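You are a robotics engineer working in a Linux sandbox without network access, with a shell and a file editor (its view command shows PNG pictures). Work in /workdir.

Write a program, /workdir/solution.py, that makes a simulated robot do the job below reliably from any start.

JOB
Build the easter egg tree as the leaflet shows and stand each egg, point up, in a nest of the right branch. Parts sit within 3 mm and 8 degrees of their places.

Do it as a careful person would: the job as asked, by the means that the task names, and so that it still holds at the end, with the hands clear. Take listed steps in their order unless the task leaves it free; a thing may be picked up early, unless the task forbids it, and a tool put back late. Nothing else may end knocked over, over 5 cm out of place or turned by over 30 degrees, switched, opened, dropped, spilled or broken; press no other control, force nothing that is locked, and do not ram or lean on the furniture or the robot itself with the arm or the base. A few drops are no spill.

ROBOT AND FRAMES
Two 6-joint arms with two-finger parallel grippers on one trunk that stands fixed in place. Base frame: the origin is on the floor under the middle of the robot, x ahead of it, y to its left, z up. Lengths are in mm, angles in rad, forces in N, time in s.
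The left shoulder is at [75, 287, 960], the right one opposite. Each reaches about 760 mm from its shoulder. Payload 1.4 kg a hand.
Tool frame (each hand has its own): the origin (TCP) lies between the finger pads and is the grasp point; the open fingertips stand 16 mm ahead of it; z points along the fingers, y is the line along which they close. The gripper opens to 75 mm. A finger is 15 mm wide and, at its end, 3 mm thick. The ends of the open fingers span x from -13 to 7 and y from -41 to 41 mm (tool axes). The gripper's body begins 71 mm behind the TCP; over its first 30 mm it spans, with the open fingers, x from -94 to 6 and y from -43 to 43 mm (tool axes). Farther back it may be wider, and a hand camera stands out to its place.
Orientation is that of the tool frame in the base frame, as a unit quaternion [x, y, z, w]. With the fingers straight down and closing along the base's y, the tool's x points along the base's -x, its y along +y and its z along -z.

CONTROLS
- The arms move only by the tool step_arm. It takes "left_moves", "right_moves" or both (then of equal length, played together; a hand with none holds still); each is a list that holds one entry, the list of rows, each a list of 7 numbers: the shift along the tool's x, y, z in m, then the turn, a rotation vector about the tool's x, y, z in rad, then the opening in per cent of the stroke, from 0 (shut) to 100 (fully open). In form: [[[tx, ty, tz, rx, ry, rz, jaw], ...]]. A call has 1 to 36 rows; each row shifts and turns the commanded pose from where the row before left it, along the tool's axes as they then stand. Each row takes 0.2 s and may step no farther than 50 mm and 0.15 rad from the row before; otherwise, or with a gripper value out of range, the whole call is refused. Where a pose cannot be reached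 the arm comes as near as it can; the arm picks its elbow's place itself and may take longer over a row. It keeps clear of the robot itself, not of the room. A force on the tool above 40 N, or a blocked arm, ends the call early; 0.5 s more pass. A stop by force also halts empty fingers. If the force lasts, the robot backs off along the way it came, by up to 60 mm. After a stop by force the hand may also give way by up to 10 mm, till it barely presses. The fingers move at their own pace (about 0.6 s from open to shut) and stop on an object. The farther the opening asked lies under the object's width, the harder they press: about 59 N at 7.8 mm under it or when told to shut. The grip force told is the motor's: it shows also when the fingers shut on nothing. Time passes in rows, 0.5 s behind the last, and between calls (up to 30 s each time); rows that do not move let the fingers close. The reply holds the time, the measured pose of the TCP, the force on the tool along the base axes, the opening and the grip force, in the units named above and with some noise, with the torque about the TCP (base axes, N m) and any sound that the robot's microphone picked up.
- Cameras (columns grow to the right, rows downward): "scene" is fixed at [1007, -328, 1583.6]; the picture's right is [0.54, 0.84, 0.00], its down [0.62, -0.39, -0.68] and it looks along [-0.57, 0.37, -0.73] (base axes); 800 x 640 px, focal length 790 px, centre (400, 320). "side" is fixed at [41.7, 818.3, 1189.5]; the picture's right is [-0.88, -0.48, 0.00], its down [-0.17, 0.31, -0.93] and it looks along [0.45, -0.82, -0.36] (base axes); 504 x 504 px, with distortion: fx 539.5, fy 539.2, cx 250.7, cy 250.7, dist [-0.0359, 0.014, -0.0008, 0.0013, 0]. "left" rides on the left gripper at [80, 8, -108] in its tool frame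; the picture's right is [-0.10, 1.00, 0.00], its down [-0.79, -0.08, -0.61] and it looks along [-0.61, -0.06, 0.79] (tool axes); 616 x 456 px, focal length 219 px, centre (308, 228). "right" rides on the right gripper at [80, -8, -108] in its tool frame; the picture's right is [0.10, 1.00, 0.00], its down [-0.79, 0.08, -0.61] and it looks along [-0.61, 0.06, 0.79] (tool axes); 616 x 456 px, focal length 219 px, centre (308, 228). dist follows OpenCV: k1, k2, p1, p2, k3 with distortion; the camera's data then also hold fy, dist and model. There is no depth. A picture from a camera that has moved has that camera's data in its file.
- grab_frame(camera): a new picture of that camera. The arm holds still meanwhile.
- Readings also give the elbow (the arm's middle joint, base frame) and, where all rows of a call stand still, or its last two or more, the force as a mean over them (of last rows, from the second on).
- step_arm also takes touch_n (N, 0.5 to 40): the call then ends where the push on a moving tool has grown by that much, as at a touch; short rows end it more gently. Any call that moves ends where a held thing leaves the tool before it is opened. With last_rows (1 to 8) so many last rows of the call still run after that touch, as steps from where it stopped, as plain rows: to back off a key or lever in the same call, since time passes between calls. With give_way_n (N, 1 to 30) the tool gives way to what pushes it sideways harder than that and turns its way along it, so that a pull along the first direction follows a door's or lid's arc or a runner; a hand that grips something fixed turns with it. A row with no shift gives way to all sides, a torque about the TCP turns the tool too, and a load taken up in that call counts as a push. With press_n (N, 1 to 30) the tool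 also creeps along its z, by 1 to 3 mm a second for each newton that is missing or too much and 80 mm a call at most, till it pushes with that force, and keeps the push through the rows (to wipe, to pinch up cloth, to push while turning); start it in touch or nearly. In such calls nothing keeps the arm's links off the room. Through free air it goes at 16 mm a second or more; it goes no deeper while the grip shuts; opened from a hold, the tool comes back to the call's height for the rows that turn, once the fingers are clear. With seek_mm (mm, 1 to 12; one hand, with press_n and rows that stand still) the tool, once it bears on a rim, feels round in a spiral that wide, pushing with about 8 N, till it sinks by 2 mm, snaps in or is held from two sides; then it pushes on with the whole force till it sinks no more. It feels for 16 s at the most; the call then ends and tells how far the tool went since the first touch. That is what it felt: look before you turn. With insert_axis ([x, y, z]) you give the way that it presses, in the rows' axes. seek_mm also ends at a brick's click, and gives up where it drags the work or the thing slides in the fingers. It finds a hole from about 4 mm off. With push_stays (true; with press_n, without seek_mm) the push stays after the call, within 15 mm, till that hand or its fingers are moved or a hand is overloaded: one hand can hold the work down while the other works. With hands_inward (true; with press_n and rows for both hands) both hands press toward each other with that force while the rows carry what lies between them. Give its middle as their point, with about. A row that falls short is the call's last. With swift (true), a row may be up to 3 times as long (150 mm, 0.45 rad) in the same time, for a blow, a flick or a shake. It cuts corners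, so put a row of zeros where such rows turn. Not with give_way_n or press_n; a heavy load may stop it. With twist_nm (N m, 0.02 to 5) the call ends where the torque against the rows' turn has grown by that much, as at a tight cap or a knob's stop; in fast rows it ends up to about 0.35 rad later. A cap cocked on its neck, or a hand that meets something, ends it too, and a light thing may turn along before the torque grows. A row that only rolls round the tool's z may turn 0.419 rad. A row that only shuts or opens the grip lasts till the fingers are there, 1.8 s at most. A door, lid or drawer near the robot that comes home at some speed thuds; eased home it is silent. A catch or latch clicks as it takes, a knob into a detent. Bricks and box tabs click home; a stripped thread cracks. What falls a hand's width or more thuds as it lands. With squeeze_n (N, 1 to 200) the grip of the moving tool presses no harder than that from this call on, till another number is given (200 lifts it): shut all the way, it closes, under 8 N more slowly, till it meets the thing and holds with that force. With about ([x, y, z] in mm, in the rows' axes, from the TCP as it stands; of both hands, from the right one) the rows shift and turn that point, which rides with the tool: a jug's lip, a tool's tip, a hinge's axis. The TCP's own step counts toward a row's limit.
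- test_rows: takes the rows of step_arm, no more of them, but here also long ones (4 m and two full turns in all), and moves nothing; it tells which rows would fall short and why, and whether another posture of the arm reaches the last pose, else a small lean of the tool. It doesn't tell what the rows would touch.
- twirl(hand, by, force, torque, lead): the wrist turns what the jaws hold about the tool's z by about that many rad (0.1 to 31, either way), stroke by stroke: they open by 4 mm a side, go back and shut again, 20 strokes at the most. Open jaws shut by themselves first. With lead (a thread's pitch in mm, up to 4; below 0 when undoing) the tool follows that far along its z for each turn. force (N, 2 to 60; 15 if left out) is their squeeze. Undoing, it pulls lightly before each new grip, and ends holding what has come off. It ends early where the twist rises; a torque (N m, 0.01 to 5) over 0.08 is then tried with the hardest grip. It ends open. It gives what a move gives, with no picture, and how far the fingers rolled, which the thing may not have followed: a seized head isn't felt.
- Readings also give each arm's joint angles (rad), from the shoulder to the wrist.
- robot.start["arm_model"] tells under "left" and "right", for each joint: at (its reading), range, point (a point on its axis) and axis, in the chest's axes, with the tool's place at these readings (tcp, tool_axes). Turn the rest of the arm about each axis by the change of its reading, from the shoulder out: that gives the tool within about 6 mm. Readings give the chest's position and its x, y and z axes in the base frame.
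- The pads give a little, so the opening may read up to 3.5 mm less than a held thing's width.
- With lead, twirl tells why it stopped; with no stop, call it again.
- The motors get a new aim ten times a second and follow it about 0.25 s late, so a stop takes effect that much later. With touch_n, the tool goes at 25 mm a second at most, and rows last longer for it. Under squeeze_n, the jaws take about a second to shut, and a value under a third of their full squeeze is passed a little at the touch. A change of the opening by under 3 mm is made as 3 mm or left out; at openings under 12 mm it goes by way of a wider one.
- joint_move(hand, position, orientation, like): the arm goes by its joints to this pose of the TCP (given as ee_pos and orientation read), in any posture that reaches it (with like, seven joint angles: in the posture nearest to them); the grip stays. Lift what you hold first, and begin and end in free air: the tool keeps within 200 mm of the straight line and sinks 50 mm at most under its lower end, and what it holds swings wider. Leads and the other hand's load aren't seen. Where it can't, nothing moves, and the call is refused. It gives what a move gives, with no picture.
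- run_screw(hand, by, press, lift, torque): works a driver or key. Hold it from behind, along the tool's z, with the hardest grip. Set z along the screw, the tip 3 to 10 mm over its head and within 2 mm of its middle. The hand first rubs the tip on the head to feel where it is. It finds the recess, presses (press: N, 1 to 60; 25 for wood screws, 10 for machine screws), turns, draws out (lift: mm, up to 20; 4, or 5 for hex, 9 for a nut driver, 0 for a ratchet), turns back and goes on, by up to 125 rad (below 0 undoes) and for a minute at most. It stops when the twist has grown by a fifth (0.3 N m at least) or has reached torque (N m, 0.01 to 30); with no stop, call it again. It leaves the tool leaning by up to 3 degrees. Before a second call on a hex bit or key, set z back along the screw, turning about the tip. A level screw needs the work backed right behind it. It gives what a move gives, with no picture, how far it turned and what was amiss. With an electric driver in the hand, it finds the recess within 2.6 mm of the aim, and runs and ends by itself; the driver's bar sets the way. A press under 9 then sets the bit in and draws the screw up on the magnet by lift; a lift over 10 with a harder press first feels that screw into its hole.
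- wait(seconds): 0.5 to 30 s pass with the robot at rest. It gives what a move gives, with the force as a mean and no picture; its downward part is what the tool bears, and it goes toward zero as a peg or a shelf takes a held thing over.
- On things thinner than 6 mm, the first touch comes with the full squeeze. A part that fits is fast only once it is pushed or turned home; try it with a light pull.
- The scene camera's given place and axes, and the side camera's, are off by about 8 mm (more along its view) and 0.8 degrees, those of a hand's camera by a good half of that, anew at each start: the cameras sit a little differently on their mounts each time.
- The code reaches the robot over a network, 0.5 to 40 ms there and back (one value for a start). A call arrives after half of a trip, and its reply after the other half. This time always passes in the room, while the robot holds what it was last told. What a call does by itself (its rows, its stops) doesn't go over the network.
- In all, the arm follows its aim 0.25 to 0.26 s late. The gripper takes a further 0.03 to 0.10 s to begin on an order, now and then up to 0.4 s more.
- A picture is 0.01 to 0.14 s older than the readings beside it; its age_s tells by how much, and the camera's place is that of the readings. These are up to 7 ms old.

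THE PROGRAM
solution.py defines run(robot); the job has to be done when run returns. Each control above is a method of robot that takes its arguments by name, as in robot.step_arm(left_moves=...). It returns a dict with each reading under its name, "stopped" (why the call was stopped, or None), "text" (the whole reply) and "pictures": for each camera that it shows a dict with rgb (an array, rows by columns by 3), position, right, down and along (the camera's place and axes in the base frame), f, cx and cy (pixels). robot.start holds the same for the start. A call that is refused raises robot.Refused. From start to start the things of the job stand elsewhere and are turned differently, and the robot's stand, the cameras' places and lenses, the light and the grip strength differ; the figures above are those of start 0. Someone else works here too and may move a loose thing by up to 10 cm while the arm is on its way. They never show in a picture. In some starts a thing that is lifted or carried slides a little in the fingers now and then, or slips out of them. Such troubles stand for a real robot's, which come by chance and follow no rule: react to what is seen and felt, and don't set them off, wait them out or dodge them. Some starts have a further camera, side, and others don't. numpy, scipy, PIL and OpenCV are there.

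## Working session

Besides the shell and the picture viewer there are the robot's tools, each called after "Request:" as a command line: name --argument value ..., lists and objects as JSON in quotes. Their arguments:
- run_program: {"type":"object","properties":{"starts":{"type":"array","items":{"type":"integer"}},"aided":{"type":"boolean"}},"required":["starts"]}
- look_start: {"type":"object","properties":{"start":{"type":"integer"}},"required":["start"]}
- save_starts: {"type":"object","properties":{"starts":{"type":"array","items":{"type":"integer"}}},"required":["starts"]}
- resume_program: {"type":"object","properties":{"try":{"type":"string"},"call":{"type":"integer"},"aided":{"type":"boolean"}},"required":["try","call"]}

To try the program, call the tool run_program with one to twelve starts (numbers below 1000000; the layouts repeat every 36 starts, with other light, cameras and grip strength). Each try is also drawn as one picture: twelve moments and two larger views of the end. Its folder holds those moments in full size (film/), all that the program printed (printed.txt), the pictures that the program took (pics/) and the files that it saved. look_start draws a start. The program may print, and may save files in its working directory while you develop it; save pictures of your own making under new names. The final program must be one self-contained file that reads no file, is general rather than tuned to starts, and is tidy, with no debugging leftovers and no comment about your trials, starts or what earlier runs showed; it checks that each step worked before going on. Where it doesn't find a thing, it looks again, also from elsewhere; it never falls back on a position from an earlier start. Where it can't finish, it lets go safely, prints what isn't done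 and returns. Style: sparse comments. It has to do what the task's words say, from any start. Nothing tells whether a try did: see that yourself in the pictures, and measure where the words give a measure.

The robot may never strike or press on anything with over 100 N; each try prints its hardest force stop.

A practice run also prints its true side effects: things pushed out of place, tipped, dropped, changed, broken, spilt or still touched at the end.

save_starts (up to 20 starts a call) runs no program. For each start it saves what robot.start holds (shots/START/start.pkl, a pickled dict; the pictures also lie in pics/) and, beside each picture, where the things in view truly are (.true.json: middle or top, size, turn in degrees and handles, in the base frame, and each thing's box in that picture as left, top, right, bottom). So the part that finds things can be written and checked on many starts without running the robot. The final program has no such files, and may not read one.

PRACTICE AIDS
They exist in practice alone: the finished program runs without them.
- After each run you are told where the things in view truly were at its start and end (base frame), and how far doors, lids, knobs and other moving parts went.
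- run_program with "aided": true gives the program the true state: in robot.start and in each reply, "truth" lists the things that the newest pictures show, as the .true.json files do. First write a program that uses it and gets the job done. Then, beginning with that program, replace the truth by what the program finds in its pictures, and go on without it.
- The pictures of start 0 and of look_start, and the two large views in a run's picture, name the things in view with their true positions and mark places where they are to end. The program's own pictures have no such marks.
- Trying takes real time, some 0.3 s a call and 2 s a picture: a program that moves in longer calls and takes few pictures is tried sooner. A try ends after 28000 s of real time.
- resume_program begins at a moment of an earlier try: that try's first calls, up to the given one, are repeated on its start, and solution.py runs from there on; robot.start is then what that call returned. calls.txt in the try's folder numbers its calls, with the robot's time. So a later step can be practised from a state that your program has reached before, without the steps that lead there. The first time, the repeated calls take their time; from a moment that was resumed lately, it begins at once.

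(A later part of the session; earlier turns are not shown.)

```bash
cd /workdir && wc -l src/*.py && cat src/a_geom.py src/b_shapes.py
```

```text
   80 src/a_geom.py
  165 src/b_shapes.py
  388 src/c_vision.py
  223 src/d_arm.py
  175 src/e_plan.py
  527 src/f_job.py
 1558 total
from collections import Counter
from functools import cache
from itertools import product, takewhile
from types import SimpleNamespace

import cv2
import numpy as np
from scipy import ndimage
from scipy.linalg import block_diag
from scipy.spatial import ConvexHull
from scipy.spatial.distance import cdist
from scipy.spatial.transform import Rotation

DEG = np.pi / 180
UP = np.array([0.0, 0.0, 1.0])


# ---------------------------------------------------------------- poses

def turn(axis, angle):
    c, s = np.cos(angle), np.sin(angle)
    i, j = (axis + 1) % 3, (axis + 2) % 3
    R = np.eye(3)
    R[i, i] = R[j, j] = c
    R[j, i], R[i, j] = s, -s
    return R


def pose(p=(0, 0, 0), R=np.eye(3)):
    T = np.eye(4)
    T[:3, :3], T[:3, 3] = R, p
    return T


def upright(p, yaw=0.0):
    return pose(p, turn(2, yaw))


def inv(T):
    return pose(-T[:3, :3].T @ T[:3, 3], T[:3, :3].T)


def apply(T, points):
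    return np.asarray(points) @ T[:3, :3].T + T[:3, 3]


def rotvec(R):
    return Rotation.from_matrix(R).as_rotvec()


def screw(d):
    return pose(d[:3], Rotation.from_rotvec(d[3:]).as_matrix())


def twist(T):
    return np.r_[T[:3, 3], rotvec(T[:3, :3])]


def shifted(T, d):
    return pose(T[:3, 3] + d, T[:3, :3])


def lean(T):
    return np.arccos(np.clip(T[2, 2], -1, 1))


def heading(T):
    return np.arctan2(T[1, 0] - T[0, 1], T[0, 0] + T[1, 1])


def wrap(angle, period=2 * np.pi):
    return (angle + period / 2) % period - period / 2


def unit(v):
    return v / np.maximum(np.linalg.norm(v, axis=-1, keepdims=True), 1e-9)


def skew(v):
    return np.array([[0, -v[2], v[1]], [v[2], 0, -v[0]], [-v[1], v[0], 0]])


# ---------------------------------------------------------------- shapes (mm)

class Solid:
    """A convex piece of one stuff. Only its edges within the heights `span` are looked for in pictures."""

    def __init__(self, points, stuff, span=(-np.inf, np.inf)):
        points = np.asarray(points, float)
        hull = ConvexHull(points)
        self.planes, face = np.unique(hull.equations.round(4), axis=0, return_inverse=True)
        i, k = np.nonzero((hull.neighbors > np.arange(len(face))[:, None]) & (face[hull.neighbors] != face[:, None]))
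        self.ends = points[np.c_[hull.simplices[i, (k + 1) % 3], hull.simplices[i, (k + 2) % 3]]]
        self.faces = np.c_[face[i], face[hull.neighbors[i, k]]]
        self.sharp = self.planes[self.faces, :3].prod(1).sum(1) < 0.5
        self.triangles, self.normals = points[hull.simplices], hull.equations[:, :3]
        self.points, self.stuff, self.span = points[hull.vertices], STUFFS.index(stuff), span
        self.centre = (points.min(0) + points.max(0)) / 2
        self.radius = np.linalg.norm(points - self.centre, axis=1).max()

    def distance(self, points):
        return (points @ self.planes[:, :3].T + self.planes[:, 3]).max(1)


def box(x, y, z):
    return [(a, b, c) for a in x for b in y for c in z]


def lathe(profile, x=0.0, n=28):
    a = np.arange(n) * 2 * np.pi / n
    return np.concatenate([np.c_[x + r * np.cos(a), r * np.sin(a), np.full(n, z)] for r, z in profile])


def slab(outline, half):
    return [(x, y, z) for x, z in outline for y in (-half, half)]


def peg(z0, z1):
    return Solid(box((-6.1, 6.1), (-6.1, 6.1), (z0, z1)), 'trunk')


def board_shape():
    rim = ((2.3, 0), (0.7, -0.7), (0, -2.3), (0, -9.5), (0.9, -11.3))
    return [Solid([p for cut, z in rim for p in box((cut - 149.8, 149.8 - cut), (cut - 370, 370 - cut), (z,))], 'board')]


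def foot_shape():
    return [Solid(lathe([(60.8, 7.3), (59.5, 15.5), (29.3, FOOT_TOP)], n=48), 'foot'), Solid(lathe([(67, 0), (67, 6.8)]), 'board', UNSEEN)]


def branch_shape(reach):
    bar = [box(side * np.array(x), side * np.array(y), (0, BAR_TOP - 0.2))
           for side in (-1, 1) for x, y in (((7, reach - 21), (-12.3, 12.3)), ((-7, 7), (7, 12.3)))]
    return [Solid(points, 'branch') for points in bar] + [
        Solid(lathe([(22.2, 0.6), (22.9, 6), (22.9, NEST_TOP)], x), 'nest') for x in (-reach, reach)]


def egg_shape(stuff):
    a = np.linspace(0.2, np.pi - 0.2, 13)
    width = 20.85 * np.sin(a) * (1 + 0.14 * np.cos(a) + 0.05 * np.cos(a) ** 2)
    return [Solid(lathe(zip(width, 27.4 - 28 * np.cos(a)), n=20), stuff, (10, 99))]


def bird_shape():
    tail = [(-24.5, 56.5), (-28.7, 50), (-19.5, 32), (-11, 42)]
    belly = [(-19.5, 32), (-10, 25), (0.8, 22.7), (10.5, 23.7), (21, 33), (5, 43.3), (-11, 42)]
    head = [(21, 33), (22.7, 47), (22, 54.5), (17, 59.7), (9.5, 54.5), (5, 43.3)]
    beak = [(22.7, 47), (28, 51.5), (22, 54.5)]
    return [Solid(slab(WING, 7.4), 'red'), Solid(lathe([(13.5, 0), (13.5, 21.8), (11.5, 24.3)]), 'bird')] + [
        Solid(slab(outline, 7.2), 'bird') for outline in (tail, belly, head, beak)]


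def hand_shape(opening):
    solids = [Solid(box((-94, 6), (-46, 46), (-101, -68)), 'grip', UNSEEN),
              Solid(lathe([(33, -101), (33, -200)], -44, 8), 'grip', UNSEEN),
              Solid(box((-20, 92), (-20, 20), (-140, -103)), 'grip', UNSEEN)]
    for side in (-1, 1):
        rings = [box((back, 6.5), side * (opening / 2 + np.array([-0.4, thick])), (z,)) for z, back, thick in
                 ((14, -5.5, 2.2), (-11, -24.3, 6.4), (-37, -43, 16.7), (-58, -92, 24), (-80, -94, 24))]
        solids += [Solid(a + b, 'grip', (-28, 20)) for a, b in zip(rings, rings[1:])]
    return solids


# Log colour beside that of the board (red over green, green over blue, brightness): the path that shade and gloss
# take each stuff along, and the spread about it. The grip stands for all that is grey.
COLOURS = {
    'table': ([(-0.30, -0.08, -0.55), (-0.30, -0.12, -0.27), (-0.27, -0.14, -0.1)], (0.032, 0.034, 0.2)),
    'board': ([(0.03, 0.05, -0.25), (0, 0, 0), (-0.04, -0.05, 0.15)], (0.018, 0.024, 0.16)),
    'trunk': ([(0.29, 0.22, -1.12), (0.18, 0, -0.75)], (0.033, 0.045, 0.3)),
    'foot': ([(0.53, 0.19, -1.2), (0.31, -0.06, -0.8), (0.03, -0.21, -0.2)], (0.06, 0.045, 0.22)),
    'branch': ([(-0.25, 0.05, -0.2), (-0.5, 0.15, -0.8), (-0.47, 0.22, -1.2)], (0.08, 0.065, 0.22)),
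    'nest': ([(0.04, 0.3, -0.15), (0.14, 0.46, -1.0)], (0.028, 0.07, 0.24)),
    'red': ([(0.5, 0, -0.8), (1.03, -0.09, -1.0), (0.2, -0.21, -0.1)], (0.11, 0.08, 0.24)),
    'blue': ([(-0.13, -0.38, -0.5), (-0.28, -0.63, -0.66), (-0.55, -0.85, -0.72)], (0.055, 0.045, 0.33)),
    'yellow': ([(0.04, 0.3, 0), (0.13, 0.7, -0.5), (0.14, 1.2, -0.55)], (0.04, 0.14, 0.28)),
    'bird': ([(0.08, 0.14, -0.7), (-0.06, -0.05, 0.1)], (0.022, 0.032, 0.24)),
    'grip': ([(-0.03, -0.12, -1.3), (-0.14, -0.28, -0.9), (-0.09, -0.23, 0.2)], (0.04, 0.05, 0.45)),
}
STUFFS = list(COLOURS)
PALE, REDS = ([STUFFS.index(stuff) for stuff in group] for group in (('board', 'bird'), ('red', 'foot', 'trunk')))
UNSEEN = (0, 0)
FOOT_TOP, TRUNK_TOP, BAR_TOP, NEST_TOP = 26.0, 34.0, 12.0, 17.3
WING = [(-14.6, 38.7), (8.2, 33.5), (-3.1, 27.1)]
REACH = {'long branch': 110.0, 'middle branch': 85.0, 'short branch': 57.0}
SHAPES = {
    'board': board_shape(),
    'foot': foot_shape(),
    'peg': [peg(FOOT_TOP + 1.2, 42)],
    'trunk piece': [Solid(lathe([(13.55, 0), (13.55, TRUNK_TOP)]), 'trunk'), peg(TRUNK_TOP, 62)],
    'bird': bird_shape(),
    **{kind: branch_shape(reach) for kind, reach in REACH.items()},
    **{stuff + ' egg': egg_shape(stuff) for stuff in ('red', 'blue', 'yellow')},
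}


class Body:
    """A pose on a parent (None: the room), with its covariance in the body's own axes."""

    def __init__(self, T, spread=(1, 1, 1, 1, 1, 1), parent=None):
        self.put(T, spread, parent)

    @property
    def T(self):
        return self.parent.T @ self.local if self.parent else self.local

    def put(self, T, spread, parent=None):
        self.parent, self.local, self.cov = parent, inv(parent.T) @ T if parent else T, np.zeros((6, 6))
        self.loosen(spread)

    def loosen(self, spread):
        """Add doubt: mm along and degrees about the base axes."""
        R = np.kron(np.eye(2), self.T[:3, :3])
        self.cov = self.cov + R.T @ np.diag((np.array(spread) * np.repeat([1, DEG], 3)) ** 2) @ R

    def chain(self):
        return [self] + (self.parent.chain() if self.parent else [])


class Thing(Body):
    def __init__(self, kind, T, spread, parent=None):
        super().__init__(T, spread, parent)
        self.kind, self.solids, self.checked = kind, SHAPES.get(kind), False


def cast(things, eye, rays):
    """Where rays from the eye first meet the things: depth, index of the thing, stuff and surface normal."""
    n = len(rays)
    depth, owner, stuff, normal = np.full(n, 1e4), np.full(n, -1), np.zeros(n, int), np.zeros((n, 3))
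    for index, thing in enumerate(things):
        T = thing.T
        origin, local = apply(inv(T), eye), rays @ T[:3, :3]
        for solid in thing.solids:
            to = solid.centre - origin
            near = np.flatnonzero(to @ to - np.maximum(local @ to, 0) ** 2 < solid.radius ** 2)
            if not len(near):
                continue
            slope = local[near] @ solid.planes[:, :3].T
            t = -(solid.planes[:, :3] @ origin + solid.planes[:, 3]) / np.where(slope == 0, 1e-12, slope)
            enter = np.where(slope < 0, t, -np.inf)
            first = enter.max(1)
            hit = (first < np.where(slope < 0, np.inf, t).min(1)) & (first > 20) & (first < depth[near])
            k = near[hit]
            depth[k], owner[k], stuff[k] = first[hit], index, solid.stuff
            normal[k] = solid.planes[enter[hit].argmax(1), :3] @ T[:3, :3].T
    return depth, owner, stuff, normal
```

```bash
cd /workdir && cat src/c_vision.py
```

```text
# ---------------------------------------------------------------- seeing

def mode(samples, start, width):
    for _ in range(6):
        weight = np.exp(-0.5 * (((samples - start) / width) ** 2).sum(1))
        start = (weight @ samples + 2 * start) / (weight.sum() + 2)
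    return start


TONE_LEAST, TONE_STEP, TONE_CELLS = np.array([-0.9, -1.1, -2.4]), np.array([0.016, 0.02, 0.15]), (140, 140, 22)


@cache
def colour_table():
    """The odds of each stuff, on a grid of colours."""
    cells, table = np.float32(np.indices(TONE_CELLS).reshape(3, -1).T * TONE_STEP + TONE_LEAST), []
    for path, spread in COLOURS.values():
        beads = np.concatenate([np.linspace(a, b, 8) for a, b in zip(path, path[1:])])
        table.append(((1 + cdist(cells / spread, beads / spread, 'sqeuclidean') / 8) ** -5.5).mean(1) / np.prod(spread) / 16)
    return np.float32(table)


class View:
    """A picture from a hand camera, whose pose is the body `eye`."""

    def __init__(self, picture, eye):
        self.eye, self.f = eye, picture['f']
        self.centre = np.array([picture['cx'], picture['cy']]) - 0.5
        self.rgb = cv2.GaussianBlur(np.asarray(picture['rgb'], np.float32), (0, 0), 0.6)
        self.size = np.array(self.rgb.shape[1::-1])
        r, g, b = np.log(self.rgb + 8).transpose(2, 0, 1)
        self.tone = np.stack([r - g, g - b, (r + g + b) / 3], -1)

    def project(self, points):
        c = apply(inv(self.eye.T), points)
        return c[..., :2] / np.maximum(c[..., 2:], 1e-3) * self.f + self.centre

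    def inside(self, u, border=0):
        return ((u >= border) & (u <= self.size - 1 - border)).all(-1)

    def rays(self, u):
        return unit(np.c_[(u - self.centre) / self.f, np.ones(len(u))])

    def cast(self, things, u):
        T = self.eye.T
        return cast(things, T[:3, 3], self.rays(u) @ T[:3, :3].T)

    def grid(self, step):
        return np.mgrid[:self.size[1]:step, :self.size[0]:step][::-1].transpose(1, 2, 0)

    def at(self, image, u):
        u = np.rint(np.clip(u, 0, self.size - 1)).astype(int)
        return image[u[..., 1], u[..., 0]]

    def balance(self, things, board=None):
        """Rate each pixel as each stuff, with the board and the table setting the colours. Returns the board's."""
        u = self.grid(8).reshape(-1, 2)
        tones, on_board = self.at(self.tone, u), self.cast(things, u)[2] == STUFFS.index('board')
        width, step = np.array([0.05, 0.07, 0.4]), np.mean(COLOURS['table'][0], 0)
        if board is None:
            fits = [np.exp(-0.5 * (((tones[:, None] - tones[on_board][::5] - d) / width) ** 2).sum(2)) for d in (0, step)]
            board = tones[on_board][::5][(fits[0][on_board].sum(0) * fits[1].sum(0)).argmax()]
        board = mode(tones[on_board], board, width)
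        table = mode(tones[~on_board], board + step, width)
        light = table - step if np.mean(self.at(self.rgb, u)[on_board, 0] > 250) > 0.3 else board
        cells = [np.ravel_multi_index(np.moveaxis(np.rint((self.tone - zero - TONE_LEAST) / TONE_STEP).astype(int), 2, 0), TONE_CELLS, 'clip')
                 for zero in (light, board)]
        self.odds = np.array([odds[cells[i in PALE]] for i, odds in enumerate(colour_table())])
        # For each stuff: 1 where a pixel may be of it, -1 where it is plainly another, 0 where that cannot be told.
        rival = self.odds[:-1].max(0)
        agree = self.odds > rival / 5
        agree[PALE] = agree[PALE].any(0)
        self.verdict = (agree * np.int8(2) - 1) * (rival > np.maximum(self.odds[-1], 0.3))
        return board

    def likeness(self, things):
        """For each thing: how many sampled pixels should show it, and how many of them have its colour."""
        _, owner, stuff, _ = self.cast(things, self.grid(4).reshape(-1, 2))
        odds = self.odds[:, ::4, ::4].reshape(len(STUFFS), -1)
        alike = odds[stuff, np.arange(len(stuff))] > odds[:-1].max(0) / 5
        return np.array([np.bincount(owner[mask] + 1, minlength=len(things) + 1)[1:] for mask in (owner >= 0, alike)]).T

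    def samples(self, things, margin):
        """Points on the things, in the camera's axes, with their stuffs; small patches get more than their share."""
        u = np.mgrid[-margin:self.size[0] + margin:6, -margin:self.size[1] + margin:6].reshape(2, -1).T
        depth, owner, stuff, _ = self.cast(things, u)
        patch = (owner + 1) * len(STUFFS) + stuff
        chance = np.sqrt(8 / np.bincount(patch)[patch]) * (owner >= 0) * (stuff != STUFFS.index('grip'))
        keep = np.random.default_rng(0).random(len(u)) < chance * 2
        return self.rays(u[keep]) * depth[keep, None], stuff[keep]

    def discord(self, points, stuff, moves):
        """For each small move of the camera, the share of the points that fall on a wrong colour."""
        c = points - moves[:, None, :3] - np.cross(moves[:, None, 3:], points)
        u = c[..., :2] / np.maximum(c[..., 2:], 1) * self.f + self.centre
        col, row = np.moveaxis(np.clip(u + 0.5, 0, self.size - 1).astype(int), 2, 0)
        verdict = self.verdict[stuff, row, col] * self.inside(u)
        return ((verdict < 0).sum(1) + 5) / ((verdict != 0).sum(1) + 20)

    def align(self, things, cov):
        """Move the camera, within the doubt `cov`, to where the picture's colours best agree with the things."""
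        rng, root, (points, stuff) = np.random.default_rng(0), np.linalg.cholesky(cov), self.samples(things, 48)
        tries, best = rng.normal(size=(900, 6)), np.zeros((1, 6))
        for _ in range(7):
            tries = np.r_[best, tries]
            best = tries[np.argsort(self.discord(points, stuff, tries @ root.T) + 0.006 * (tries ** 2).sum(1))[:20]]
            tries = best[rng.integers(20, size=250)] + rng.multivariate_normal(np.zeros(6), np.cov(best.T) * 0.4, 250)
        self.eye.local = self.eye.local @ screw(root @ best[0])

    def outline(self, things, wanted):
        """Points on the visible edges of the wanted things, their normals in the picture and the stuff on either side."""
        eye, parts = self.eye.T[:3, 3], []
        for thing in wanted:
            T = thing.T
            origin = apply(inv(T), eye)
            for solid in thing.solids:
                front = (solid.planes[:, :3] @ origin + solid.planes[:, 3] > 0)[solid.faces]
                ends = solid.ends[(front[:, 0] != front[:, 1]) | (front.all(1) & solid.sharp)]
                gap = (6 if thing.kind == 'board' else 3) * max(np.linalg.norm(origin - solid.centre), 100) / self.f
                marks = np.r_[0, np.cumsum(np.linalg.norm(ends[:, 1] - ends[:, 0], axis=1))]
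                along = np.arange(gap / 2, marks[-1], gap)
                k = np.searchsorted(marks, along) - 1
                way = unit(ends[k, 1] - ends[k, 0])
                x = ends[k, 0] + way * (along - marks[k])[:, None]
                rows = np.c_[x, apply(T, x), way @ T[:3, :3].T, np.full(len(x), things.index(thing))]
                parts.append(rows[(x[:, 2] > solid.span[0]) & (x[:, 2] < solid.span[1])])
        rows = np.concatenate(parts)
        rows = rows[self.inside(self.project(rows[:, 3:6]), 4)]
        local, world, way, owner = rows[:, :3], rows[:, 3:6], rows[:, 6:9], rows[:, 9].astype(int)
        u, far = self.project(world), np.linalg.norm(world - eye, axis=1)
        n = unit(self.project(world + 0.1 * way) - u) @ [[0, 1], [-1, 0]]
        depth, met, stuff, normal = (a.reshape(3, len(u), *a.shape[1:])
                                     for a in self.cast(things, np.r_[u, u - 1.2 * n, u + 1.2 * n]))
        hidden = (depth[0] < far - 1) | ((met[1:] != owner) & (depth[1:] < far - 8)).any(0) | (met[1:] != owner).all(0)
        plain = (stuff[1] == stuff[2]) & ((normal[1] * normal[2]).sum(1) > 0.8) & (abs(depth[1] - depth[2]) < 8)
        keep = ~hidden & ~plain & (stuff[1:] != STUFFS.index('grip')).any(0)
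        return SimpleNamespace(local=local[keep], owner=owner[keep], u=u[keep], n=n[keep], sides=stuff[1:, keep])

    def match(self, things, wanted, reach):
        """The outline, with the best edge within reach (pixels) across each point and how good that edge is."""
        m = self.outline(things, wanted)
        steps = np.arange(-reach - 5, reach + 5.1, 0.5)
        line = (m.u[:, None] + m.n[:, None] * steps[:, None]).astype(np.float32)
        m.goal, m.weight = m.u, np.zeros(len(m.u))
        if not len(line):
            return m
        beside = (m.n @ [[0, 1], [-1, 0]]).astype(np.float32)[:, None]
        rgb = sum(cv2.remap(self.rgb, line + k * beside, None, cv2.INTER_LINEAR, borderMode=cv2.BORDER_REPLICATE)
                  for k in (-1, 0, 1)) / 3
        slope = np.linalg.norm(np.gradient(rgb, axis=1), axis=2) * 2
        pixel = np.rint(np.clip(line, 0, self.size - 1)).astype(int)
        first, second = (self.odds[side[:, None], pixel[..., 1], pixel[..., 0]] for side in m.sides)
        vote = ndimage.uniform_filter1d((first - second) / (first + second + 1), 7, axis=1)
        change = (np.roll(vote, 6, 1) - np.roll(vote, -6, 1)) / 2
        alike = np.isin(m.sides, [STUFFS.index('bird'), STUFFS.index('board')]).all(0) | (m.sides[0] == m.sides[1])
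        trust = np.where(alike[:, None], 0.3 * (reach < 5), np.clip(change + 0.2 * (reach < 5), 0, 1))
        peak = (slope >= np.roll(slope, 1, 1)) & (slope >= np.roll(slope, -1, 1)) & (abs(steps) <= reach) & (slope > 2.5)
        merit = peak * trust * np.minimum(slope / 12, 1)
        j = np.clip((merit * slope ** 0.3 * np.exp(-0.5 * (steps / reach) ** 2)).argmax(1), 1, len(steps) - 2)
        a, b, c = (slope[np.arange(len(j)), j + k] for k in (-1, 0, 1))
        m.goal = m.u + m.n * (steps[j] + np.clip(0.25 * (a - c) / np.minimum(a - 2 * b + c, -1e-6), -1, 1))[:, None]
        m.weight = merit[np.arange(len(j)), j]
        return m


def refine(views, things, free, reaches, wanted=None):
    """Move the free bodies until the things' outlines lie on the edges in the views.

    Returns, for each thing, how many outline points were in sight and which share of them found an edge.
    """
    priors = [(vars(body).pop('rest', body.local), np.linalg.inv(body.cov)) for body in free]
    for reach in reaches:
        matches = [view.match(things, wanted or things, reach) for view in views]
        for tolerance in np.array([1, 0.7, 0.5, 0.4]) * reach / 4 + 0.3:
            H, g = block_diag(*[P for _, P in priors]), np.concatenate(
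                [P @ twist(inv(body.local) @ rest) for body, (rest, P) in zip(free, priors)])
            poses = np.array([thing.T for thing in things])
            for view, m in zip(views, matches):
                world = np.einsum('nij,nj->ni', poses[m.owner, :3], np.c_[m.local, np.ones(len(m.local))])
                m.miss = ((m.goal - view.project(world)) * m.n).sum(1)
                c = apply(inv(view.eye.T), world)
                push = (np.c_[m.n, -(m.n * c[:, :2]).sum(1) / c[:, 2]] * view.f / c[:, 2:]) @ view.eye.T[:3, :3].T
                J = np.zeros((len(world), 6 * len(free)))
                for i, body in enumerate(free):
                    sign = np.array([body in thing.chain() for thing in things])[m.owner] * 1.0 - (body is view.eye)
                    k, T = np.flatnonzero(sign), body.T
                    along = push[k] @ T[:3, :3] * sign[k, None]
                    J[k, 6 * i:6 * i + 6] = np.c_[along, np.cross(apply(inv(T), world[k]), along)]
                weight = m.weight / (1 + (m.miss / tolerance) ** 2) ** 2 / max(0.7, tolerance) ** 2
                H, g = H + J.T @ (J * weight[:, None]), g + J.T @ (weight * m.miss)
            for body, d in zip(free, np.linalg.solve(H, g).reshape(-1, 6)):
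                body.local = body.local @ screw(d)
    cov = np.linalg.inv(H)
    for i, body in enumerate(free):
        body.cov = cov[6 * i:6 * i + 6, 6 * i:6 * i + 6]
    for view, m in zip(views, matches):
        view.last = m
    owner = np.concatenate([m.owner for m in matches])
    found = np.concatenate([(m.weight > 0.05) & (abs(m.miss) < 1) for m in matches])
    return {thing: ((owner == i).sum(), found[owner == i].sum() / max((owner == i).sum(), 1)) for i, thing in enumerate(things)}


# ---------------------------------------------------------------- finding

def resting(kind):
    """The ways a thing can rest on a level surface, as poses about a point of that surface."""
    def spun(T, step, end=360):
        return [upright((0, 0, 0), yaw) @ T for yaw in np.arange(0, end, step) * DEG]

    if kind in REACH:
        return spun(np.eye(4), 4, 180)
    if kind == 'bird':
        sides = [pose((0, 32 * s, 13.5), turn(0, 99 * s * DEG)) for s in (-1, 1)]
        return spun(np.eye(4), 8) + spun(sides[0], 8) + spun(sides[1], 8)
    lying = pose((-24, 0, 13.5 if kind == 'trunk piece' else 21), turn(1, np.pi / 2))
    return [np.eye(4)] + ([] if kind == 'foot' else spun(lying, 15))


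@cache
def skin(kind):
    """Points spread over a thing's surface, with their normals, the area each stands for and their stuff."""
    rng, parts = np.random.default_rng(0), []
    solids = [solid for solid in SHAPES[kind] if solid.span != UNSEEN]
    for solid in solids:
        t = solid.triangles
        area = np.linalg.norm(np.cross(t[:, 1] - t[:, 0], t[:, 2] - t[:, 0]), axis=1) / 2
        k = rng.choice(len(t), 400, p=area / area.sum())
        points = np.einsum('nk,nkj->nj', rng.dirichlet([1, 1, 1], 400), t[k])
        bare = np.flatnonzero(np.all([(other.distance(points) > 0.05) | (other is solid) for other in solids], 0))
        few = bare[:180 // len(solids)]
        parts.append((points[few], solid.normals[k[few]], np.full(len(few), area.sum() * len(bare) / 400 / len(few)),
                      np.full(len(few), solid.stuff)))
    return [np.concatenate(a) for a in zip(*parts)]


def gains(view, things):
    """For every third pixel: how much better each stuff explains it than the things do, and their depth."""
    u = view.grid(3)
    depth, _, stuff, _ = view.cast(things, u.reshape(-1, 2))
    odds, stuff = view.odds[:, ::3, ::3], stuff.reshape(u.shape[:2])
    known = np.where(stuff < 2, odds[:2].max(0), np.take_along_axis(odds, stuff[None], 0)[0])
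    return np.clip(np.log((odds + 1) / (known + 1)), -2.5, 2.5), depth.reshape(u.shape[:2])


def evidence(views, maps, surface, T, shifts):
    """How much a thing posed at T and moved by each of the shifts adds to explaining the views."""
    points, normals, area, stuff = surface
    points, normals, total = apply(T, points), normals @ T[:3, :3].T, 0
    for view, (gain, depth) in zip(views, maps):
        to_eye = view.eye.T[:3, 3] - points - shifts[:, None]
        far = np.linalg.norm(to_eye, axis=2)
        pixels = area * np.maximum((to_eye * normals).sum(2), 0) * view.f ** 2 / far ** 3
        u = view.project(points + shifts[:, None])
        col, row = np.moveaxis(((np.clip(u, 0, view.size - 3) + 1.5) / 3).astype(int), 2, 0)
        total = total + (gain[stuff, row, col] * pixels * view.inside(u) * (depth[row, col] > far - 6)).sum(1)
    return total


def candidates(views, things, kind, spots):
    """The likeliest resting poses of one more thing of this kind, among the spots, with their evidence."""
    maps, surface, rests = [gains(view, things) for view in views], skin(kind), resting(kind)
    hint = 0
    for view, (gain, _) in zip(views, maps):
        near, u = ndimage.uniform_filter(gain[SHAPES[kind][0].stuff], 3), view.project(spots + UP * 16)
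        hint = hint + np.maximum(near[tuple((np.clip(u, 0, view.size - 1)[:, ::-1] / 3).astype(int).T)], 0) * view.inside(u)
    spots = spots[np.argsort(-hint)[:max(min((hint > 0.5).sum(), 900), 1)]]
    scores = np.array([evidence(views, maps, surface, T, spots) for T in rests])
    ways = np.array([T[:3, 2] for T in rests])
    found = []
    for _ in range(4):
        i, j = np.unravel_index(scores.argmax(), scores.shape)
        if scores[i, j] > max(0, 0.3 * found[0][1] if found else 0):
            found.append((shifted(rests[i], spots[j]), scores[i, j]))
        scores[np.ix_(np.linalg.norm(ways - ways[i], axis=1) < 1.2, np.linalg.norm(spots - spots[j], axis=1) < 25)] = 0
    return found


def wings(view, things):
    """The red patches in a view that have pale wood all round them and are none of the things, each as its pixels."""
    red = view.odds[REDS].max(0) > np.delete(view.odds, REDS, 0).max(0)
    pale = view.odds[PALE].max(0) > np.delete(view.odds, PALE, 0).max(0) / 4
    labels, found = ndimage.label(red, np.ones((3, 3)))[0], []
    for i, (rows, cols) in enumerate(ndimage.find_objects(labels)):
        window = np.s_[max(rows.start - 5, 0):rows.stop + 5, max(cols.start - 5, 0):cols.stop + 5]
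        away, green = ndimage.distance_transform_edt(labels[window] != i + 1), view.rgb[window][..., 1]
        rim = (away > 2) & (away < 3.5)
        if 8 < (away == 0).sum() < 3000 and pale[window][rim].mean() > 0.65:
            half = (np.percentile(green[away == 0], 10) + np.median(green[rim])) / 2
            patch, rim = (np.argwhere(mask)[:, ::-1] + (window[1].start, window[0].start) for mask in ((away < 2) & (green < half), rim))
            within, around = (np.isin(view.cast(things, u)[2], REDS).sum() / max(len(u), 1) for u in (patch, rim))
            vivid = len(patch) > 20 and np.percentile(view.at(view.tone, patch)[:, 0], 80) > np.median(view.at(view.tone, rim)[:, 0]) + 0.35
            if vivid and (within < 0.2 or around > within - 0.15):
                found.append(patch)
    return found


def bird_candidates(views, things, kind, spots):
    """The bird has the board's colour, so it is sought by its wing: resting poses that lay the wing on a red patch."""
    found, best = [], []
    for view in views:
        eye = view.eye.T[:3, 3]
        for patch, rest, level in product(wings(view, things), resting(kind), (spots[:, 2].min(), spots[:, 2].max())):
            ray = view.eye.T[:3, :3] @ np.r_[(patch.mean(0) - view.centre) / view.f, 1]
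            corners = apply(rest, [(x, -7.4 * np.sign(ray @ rest[:3, 1]), z) for x, z in WING]) + UP * level
            shift = eye + ray * (corners[:, 2].mean() - eye[2]) / ray[2] - corners.mean(0)
            triangle = np.c_[view.project(corners + shift), np.ones(3)]
            shared = (np.c_[patch, np.ones(len(patch))] @ np.linalg.pinv(triangle) > -0.03).all(1).sum()
            overlap = shared / (abs(np.linalg.det(triangle)) * 0.6 + len(patch) - shared)
            if overlap > 0.65 and ray[2] < 0 and np.linalg.norm(spots - shift - UP * level, axis=1).min() < 9:
                found.append((shifted(rest, shift + UP * level), overlap))
    for T, overlap in sorted(found, key=lambda pair: -pair[1]):
        if all(np.linalg.norm((T - other)[:3] * (1, 1, 1, 0.02)) > 0.5 for other, _ in best):
            best.append((T, overlap))
    return best[:12]


def fit_alone(views, things, thing, T, spread, reaches):
    """Fit one thing from the pose T, and tell how well the views bear out its outline."""
    thing.put(T, spread, thing.parent)
    seen, share = refine(views, things, [thing], reaches, [thing])[thing]
    sharp = sum((view.last.weight * np.exp(-2 * view.last.miss ** 2)).sum() for view in views)
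    return SimpleNamespace(quality=(share * seen + sharp) / (seen + 10), share=share, T=thing.T, cov=thing.cov)


def keep_best(thing, fits):
    best = max(fits, key=lambda fit: fit.quality)
    thing.put(best.T, np.zeros(6), thing.parent)
    thing.cov = best.cov
    return best


def fit_spin(views, things, thing, spread):
    """Fit a thing with a square peg, trying the turns about its own axis that the outline could mistake."""
    T = thing.T
    keep_best(thing, [fit_alone(views, things, thing, T @ upright((0, 0, 0), a * DEG), spread, (3, 2, 1.5)) for a in (0, 18, -18, 36, -36)])


def fit_widely(views, things, thing, axes, spread):
    """Fit a thing from many poses that are strewn round its present one by `spread` (mm, degrees) in the given axes."""
    rng, fits = np.random.default_rng(0), [fit_alone(views, things, thing, thing.T, (1, 1, 1, 1, 1, 1), (3, 1.5))]
    fits[0].quality += 0.15
    for scale in np.linspace(1.2, 0.4, 24):
        best = keep_best(thing, fits)
        if best.share > 0.8:
            break
        frame = pose(apply(best.T, skin(thing.kind)[0].mean(0)), axes)
        T = frame @ screw(rng.normal(size=6) * spread * np.repeat([scale, scale * DEG], 3)) @ inv(frame) @ best.T
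        fits.append(fit_alone(views, things, thing, T, (4, 4, 4, 6, 6, 6), (10, 5, 2.5, 1.5)))
    return keep_best(thing, fits).share


def find(views, things, kind, spots):
    """One more thing of this kind as the views show it, or None."""
    thing, fits = Thing(kind, np.eye(4), np.ones(6)), []
    for T, score in (bird_candidates if kind == 'bird' else candidates)(views, things, kind, spots):
        spread = (5, 5, 2, 10, 10, 15) if lean(T) > 1 else (5, 5, 1, 1, 1, 15)
        fit = fit_alone(views, things + [thing], thing, T, spread, (8, 4, 2, 1.5))
        if fit.quality > 0.45:
            fits.append((fit.quality * score ** 0.6, fit.T, spread))
    if not fits:
        return None
    _, T, spread = max(fits, key=lambda fit: fit[0])
    thing.put(T, spread)
    if kind == 'trunk piece':
        fit_spin(views, things + [thing], thing, spread)
    return thing


def find_board(view, level):
    """Where a level board at this height best lies between table on all sides, as the view shows it."""
    area = Thing('board', upright((450, 0, level)), np.ones(6))
    area.solids = [Solid(box((-250, 250), (-600, 600), (-1, 0)), 'board')]
    tone = view.balance([area])
    cells = np.mgrid[50:950:5, -800:800:5].transpose(1, 2, 0)
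    u = view.project(np.dstack([cells, np.full(cells.shape[:2], level)]))
    table, board = view.at(view.odds[0], u), view.at(view.odds[1], u)
    vote = np.float32((board - table) / (board + table + 1) * view.inside(u))
    best = []
    for yaw in np.arange(-9, 10, 3) * DEG:
        off = abs(np.mgrid[-230:231:5, -440:441:5].transpose(1, 2, 0) @ turn(2, yaw)[:2, :2]) - (150, 370)
        edge = off.max(2)
        score = cv2.filter2D(vote, -1, np.float32(np.where(edge < 0, 0.3 + 0.7 * (edge > -40), -1.0 * (edge < 40))),
                             borderType=cv2.BORDER_CONSTANT)
        best.append((score.max(), yaw, *cells.reshape(-1, 2)[score.argmax()]))
    _, yaw, x, y = max(best)
    return upright((x, y, level), yaw), tone
```

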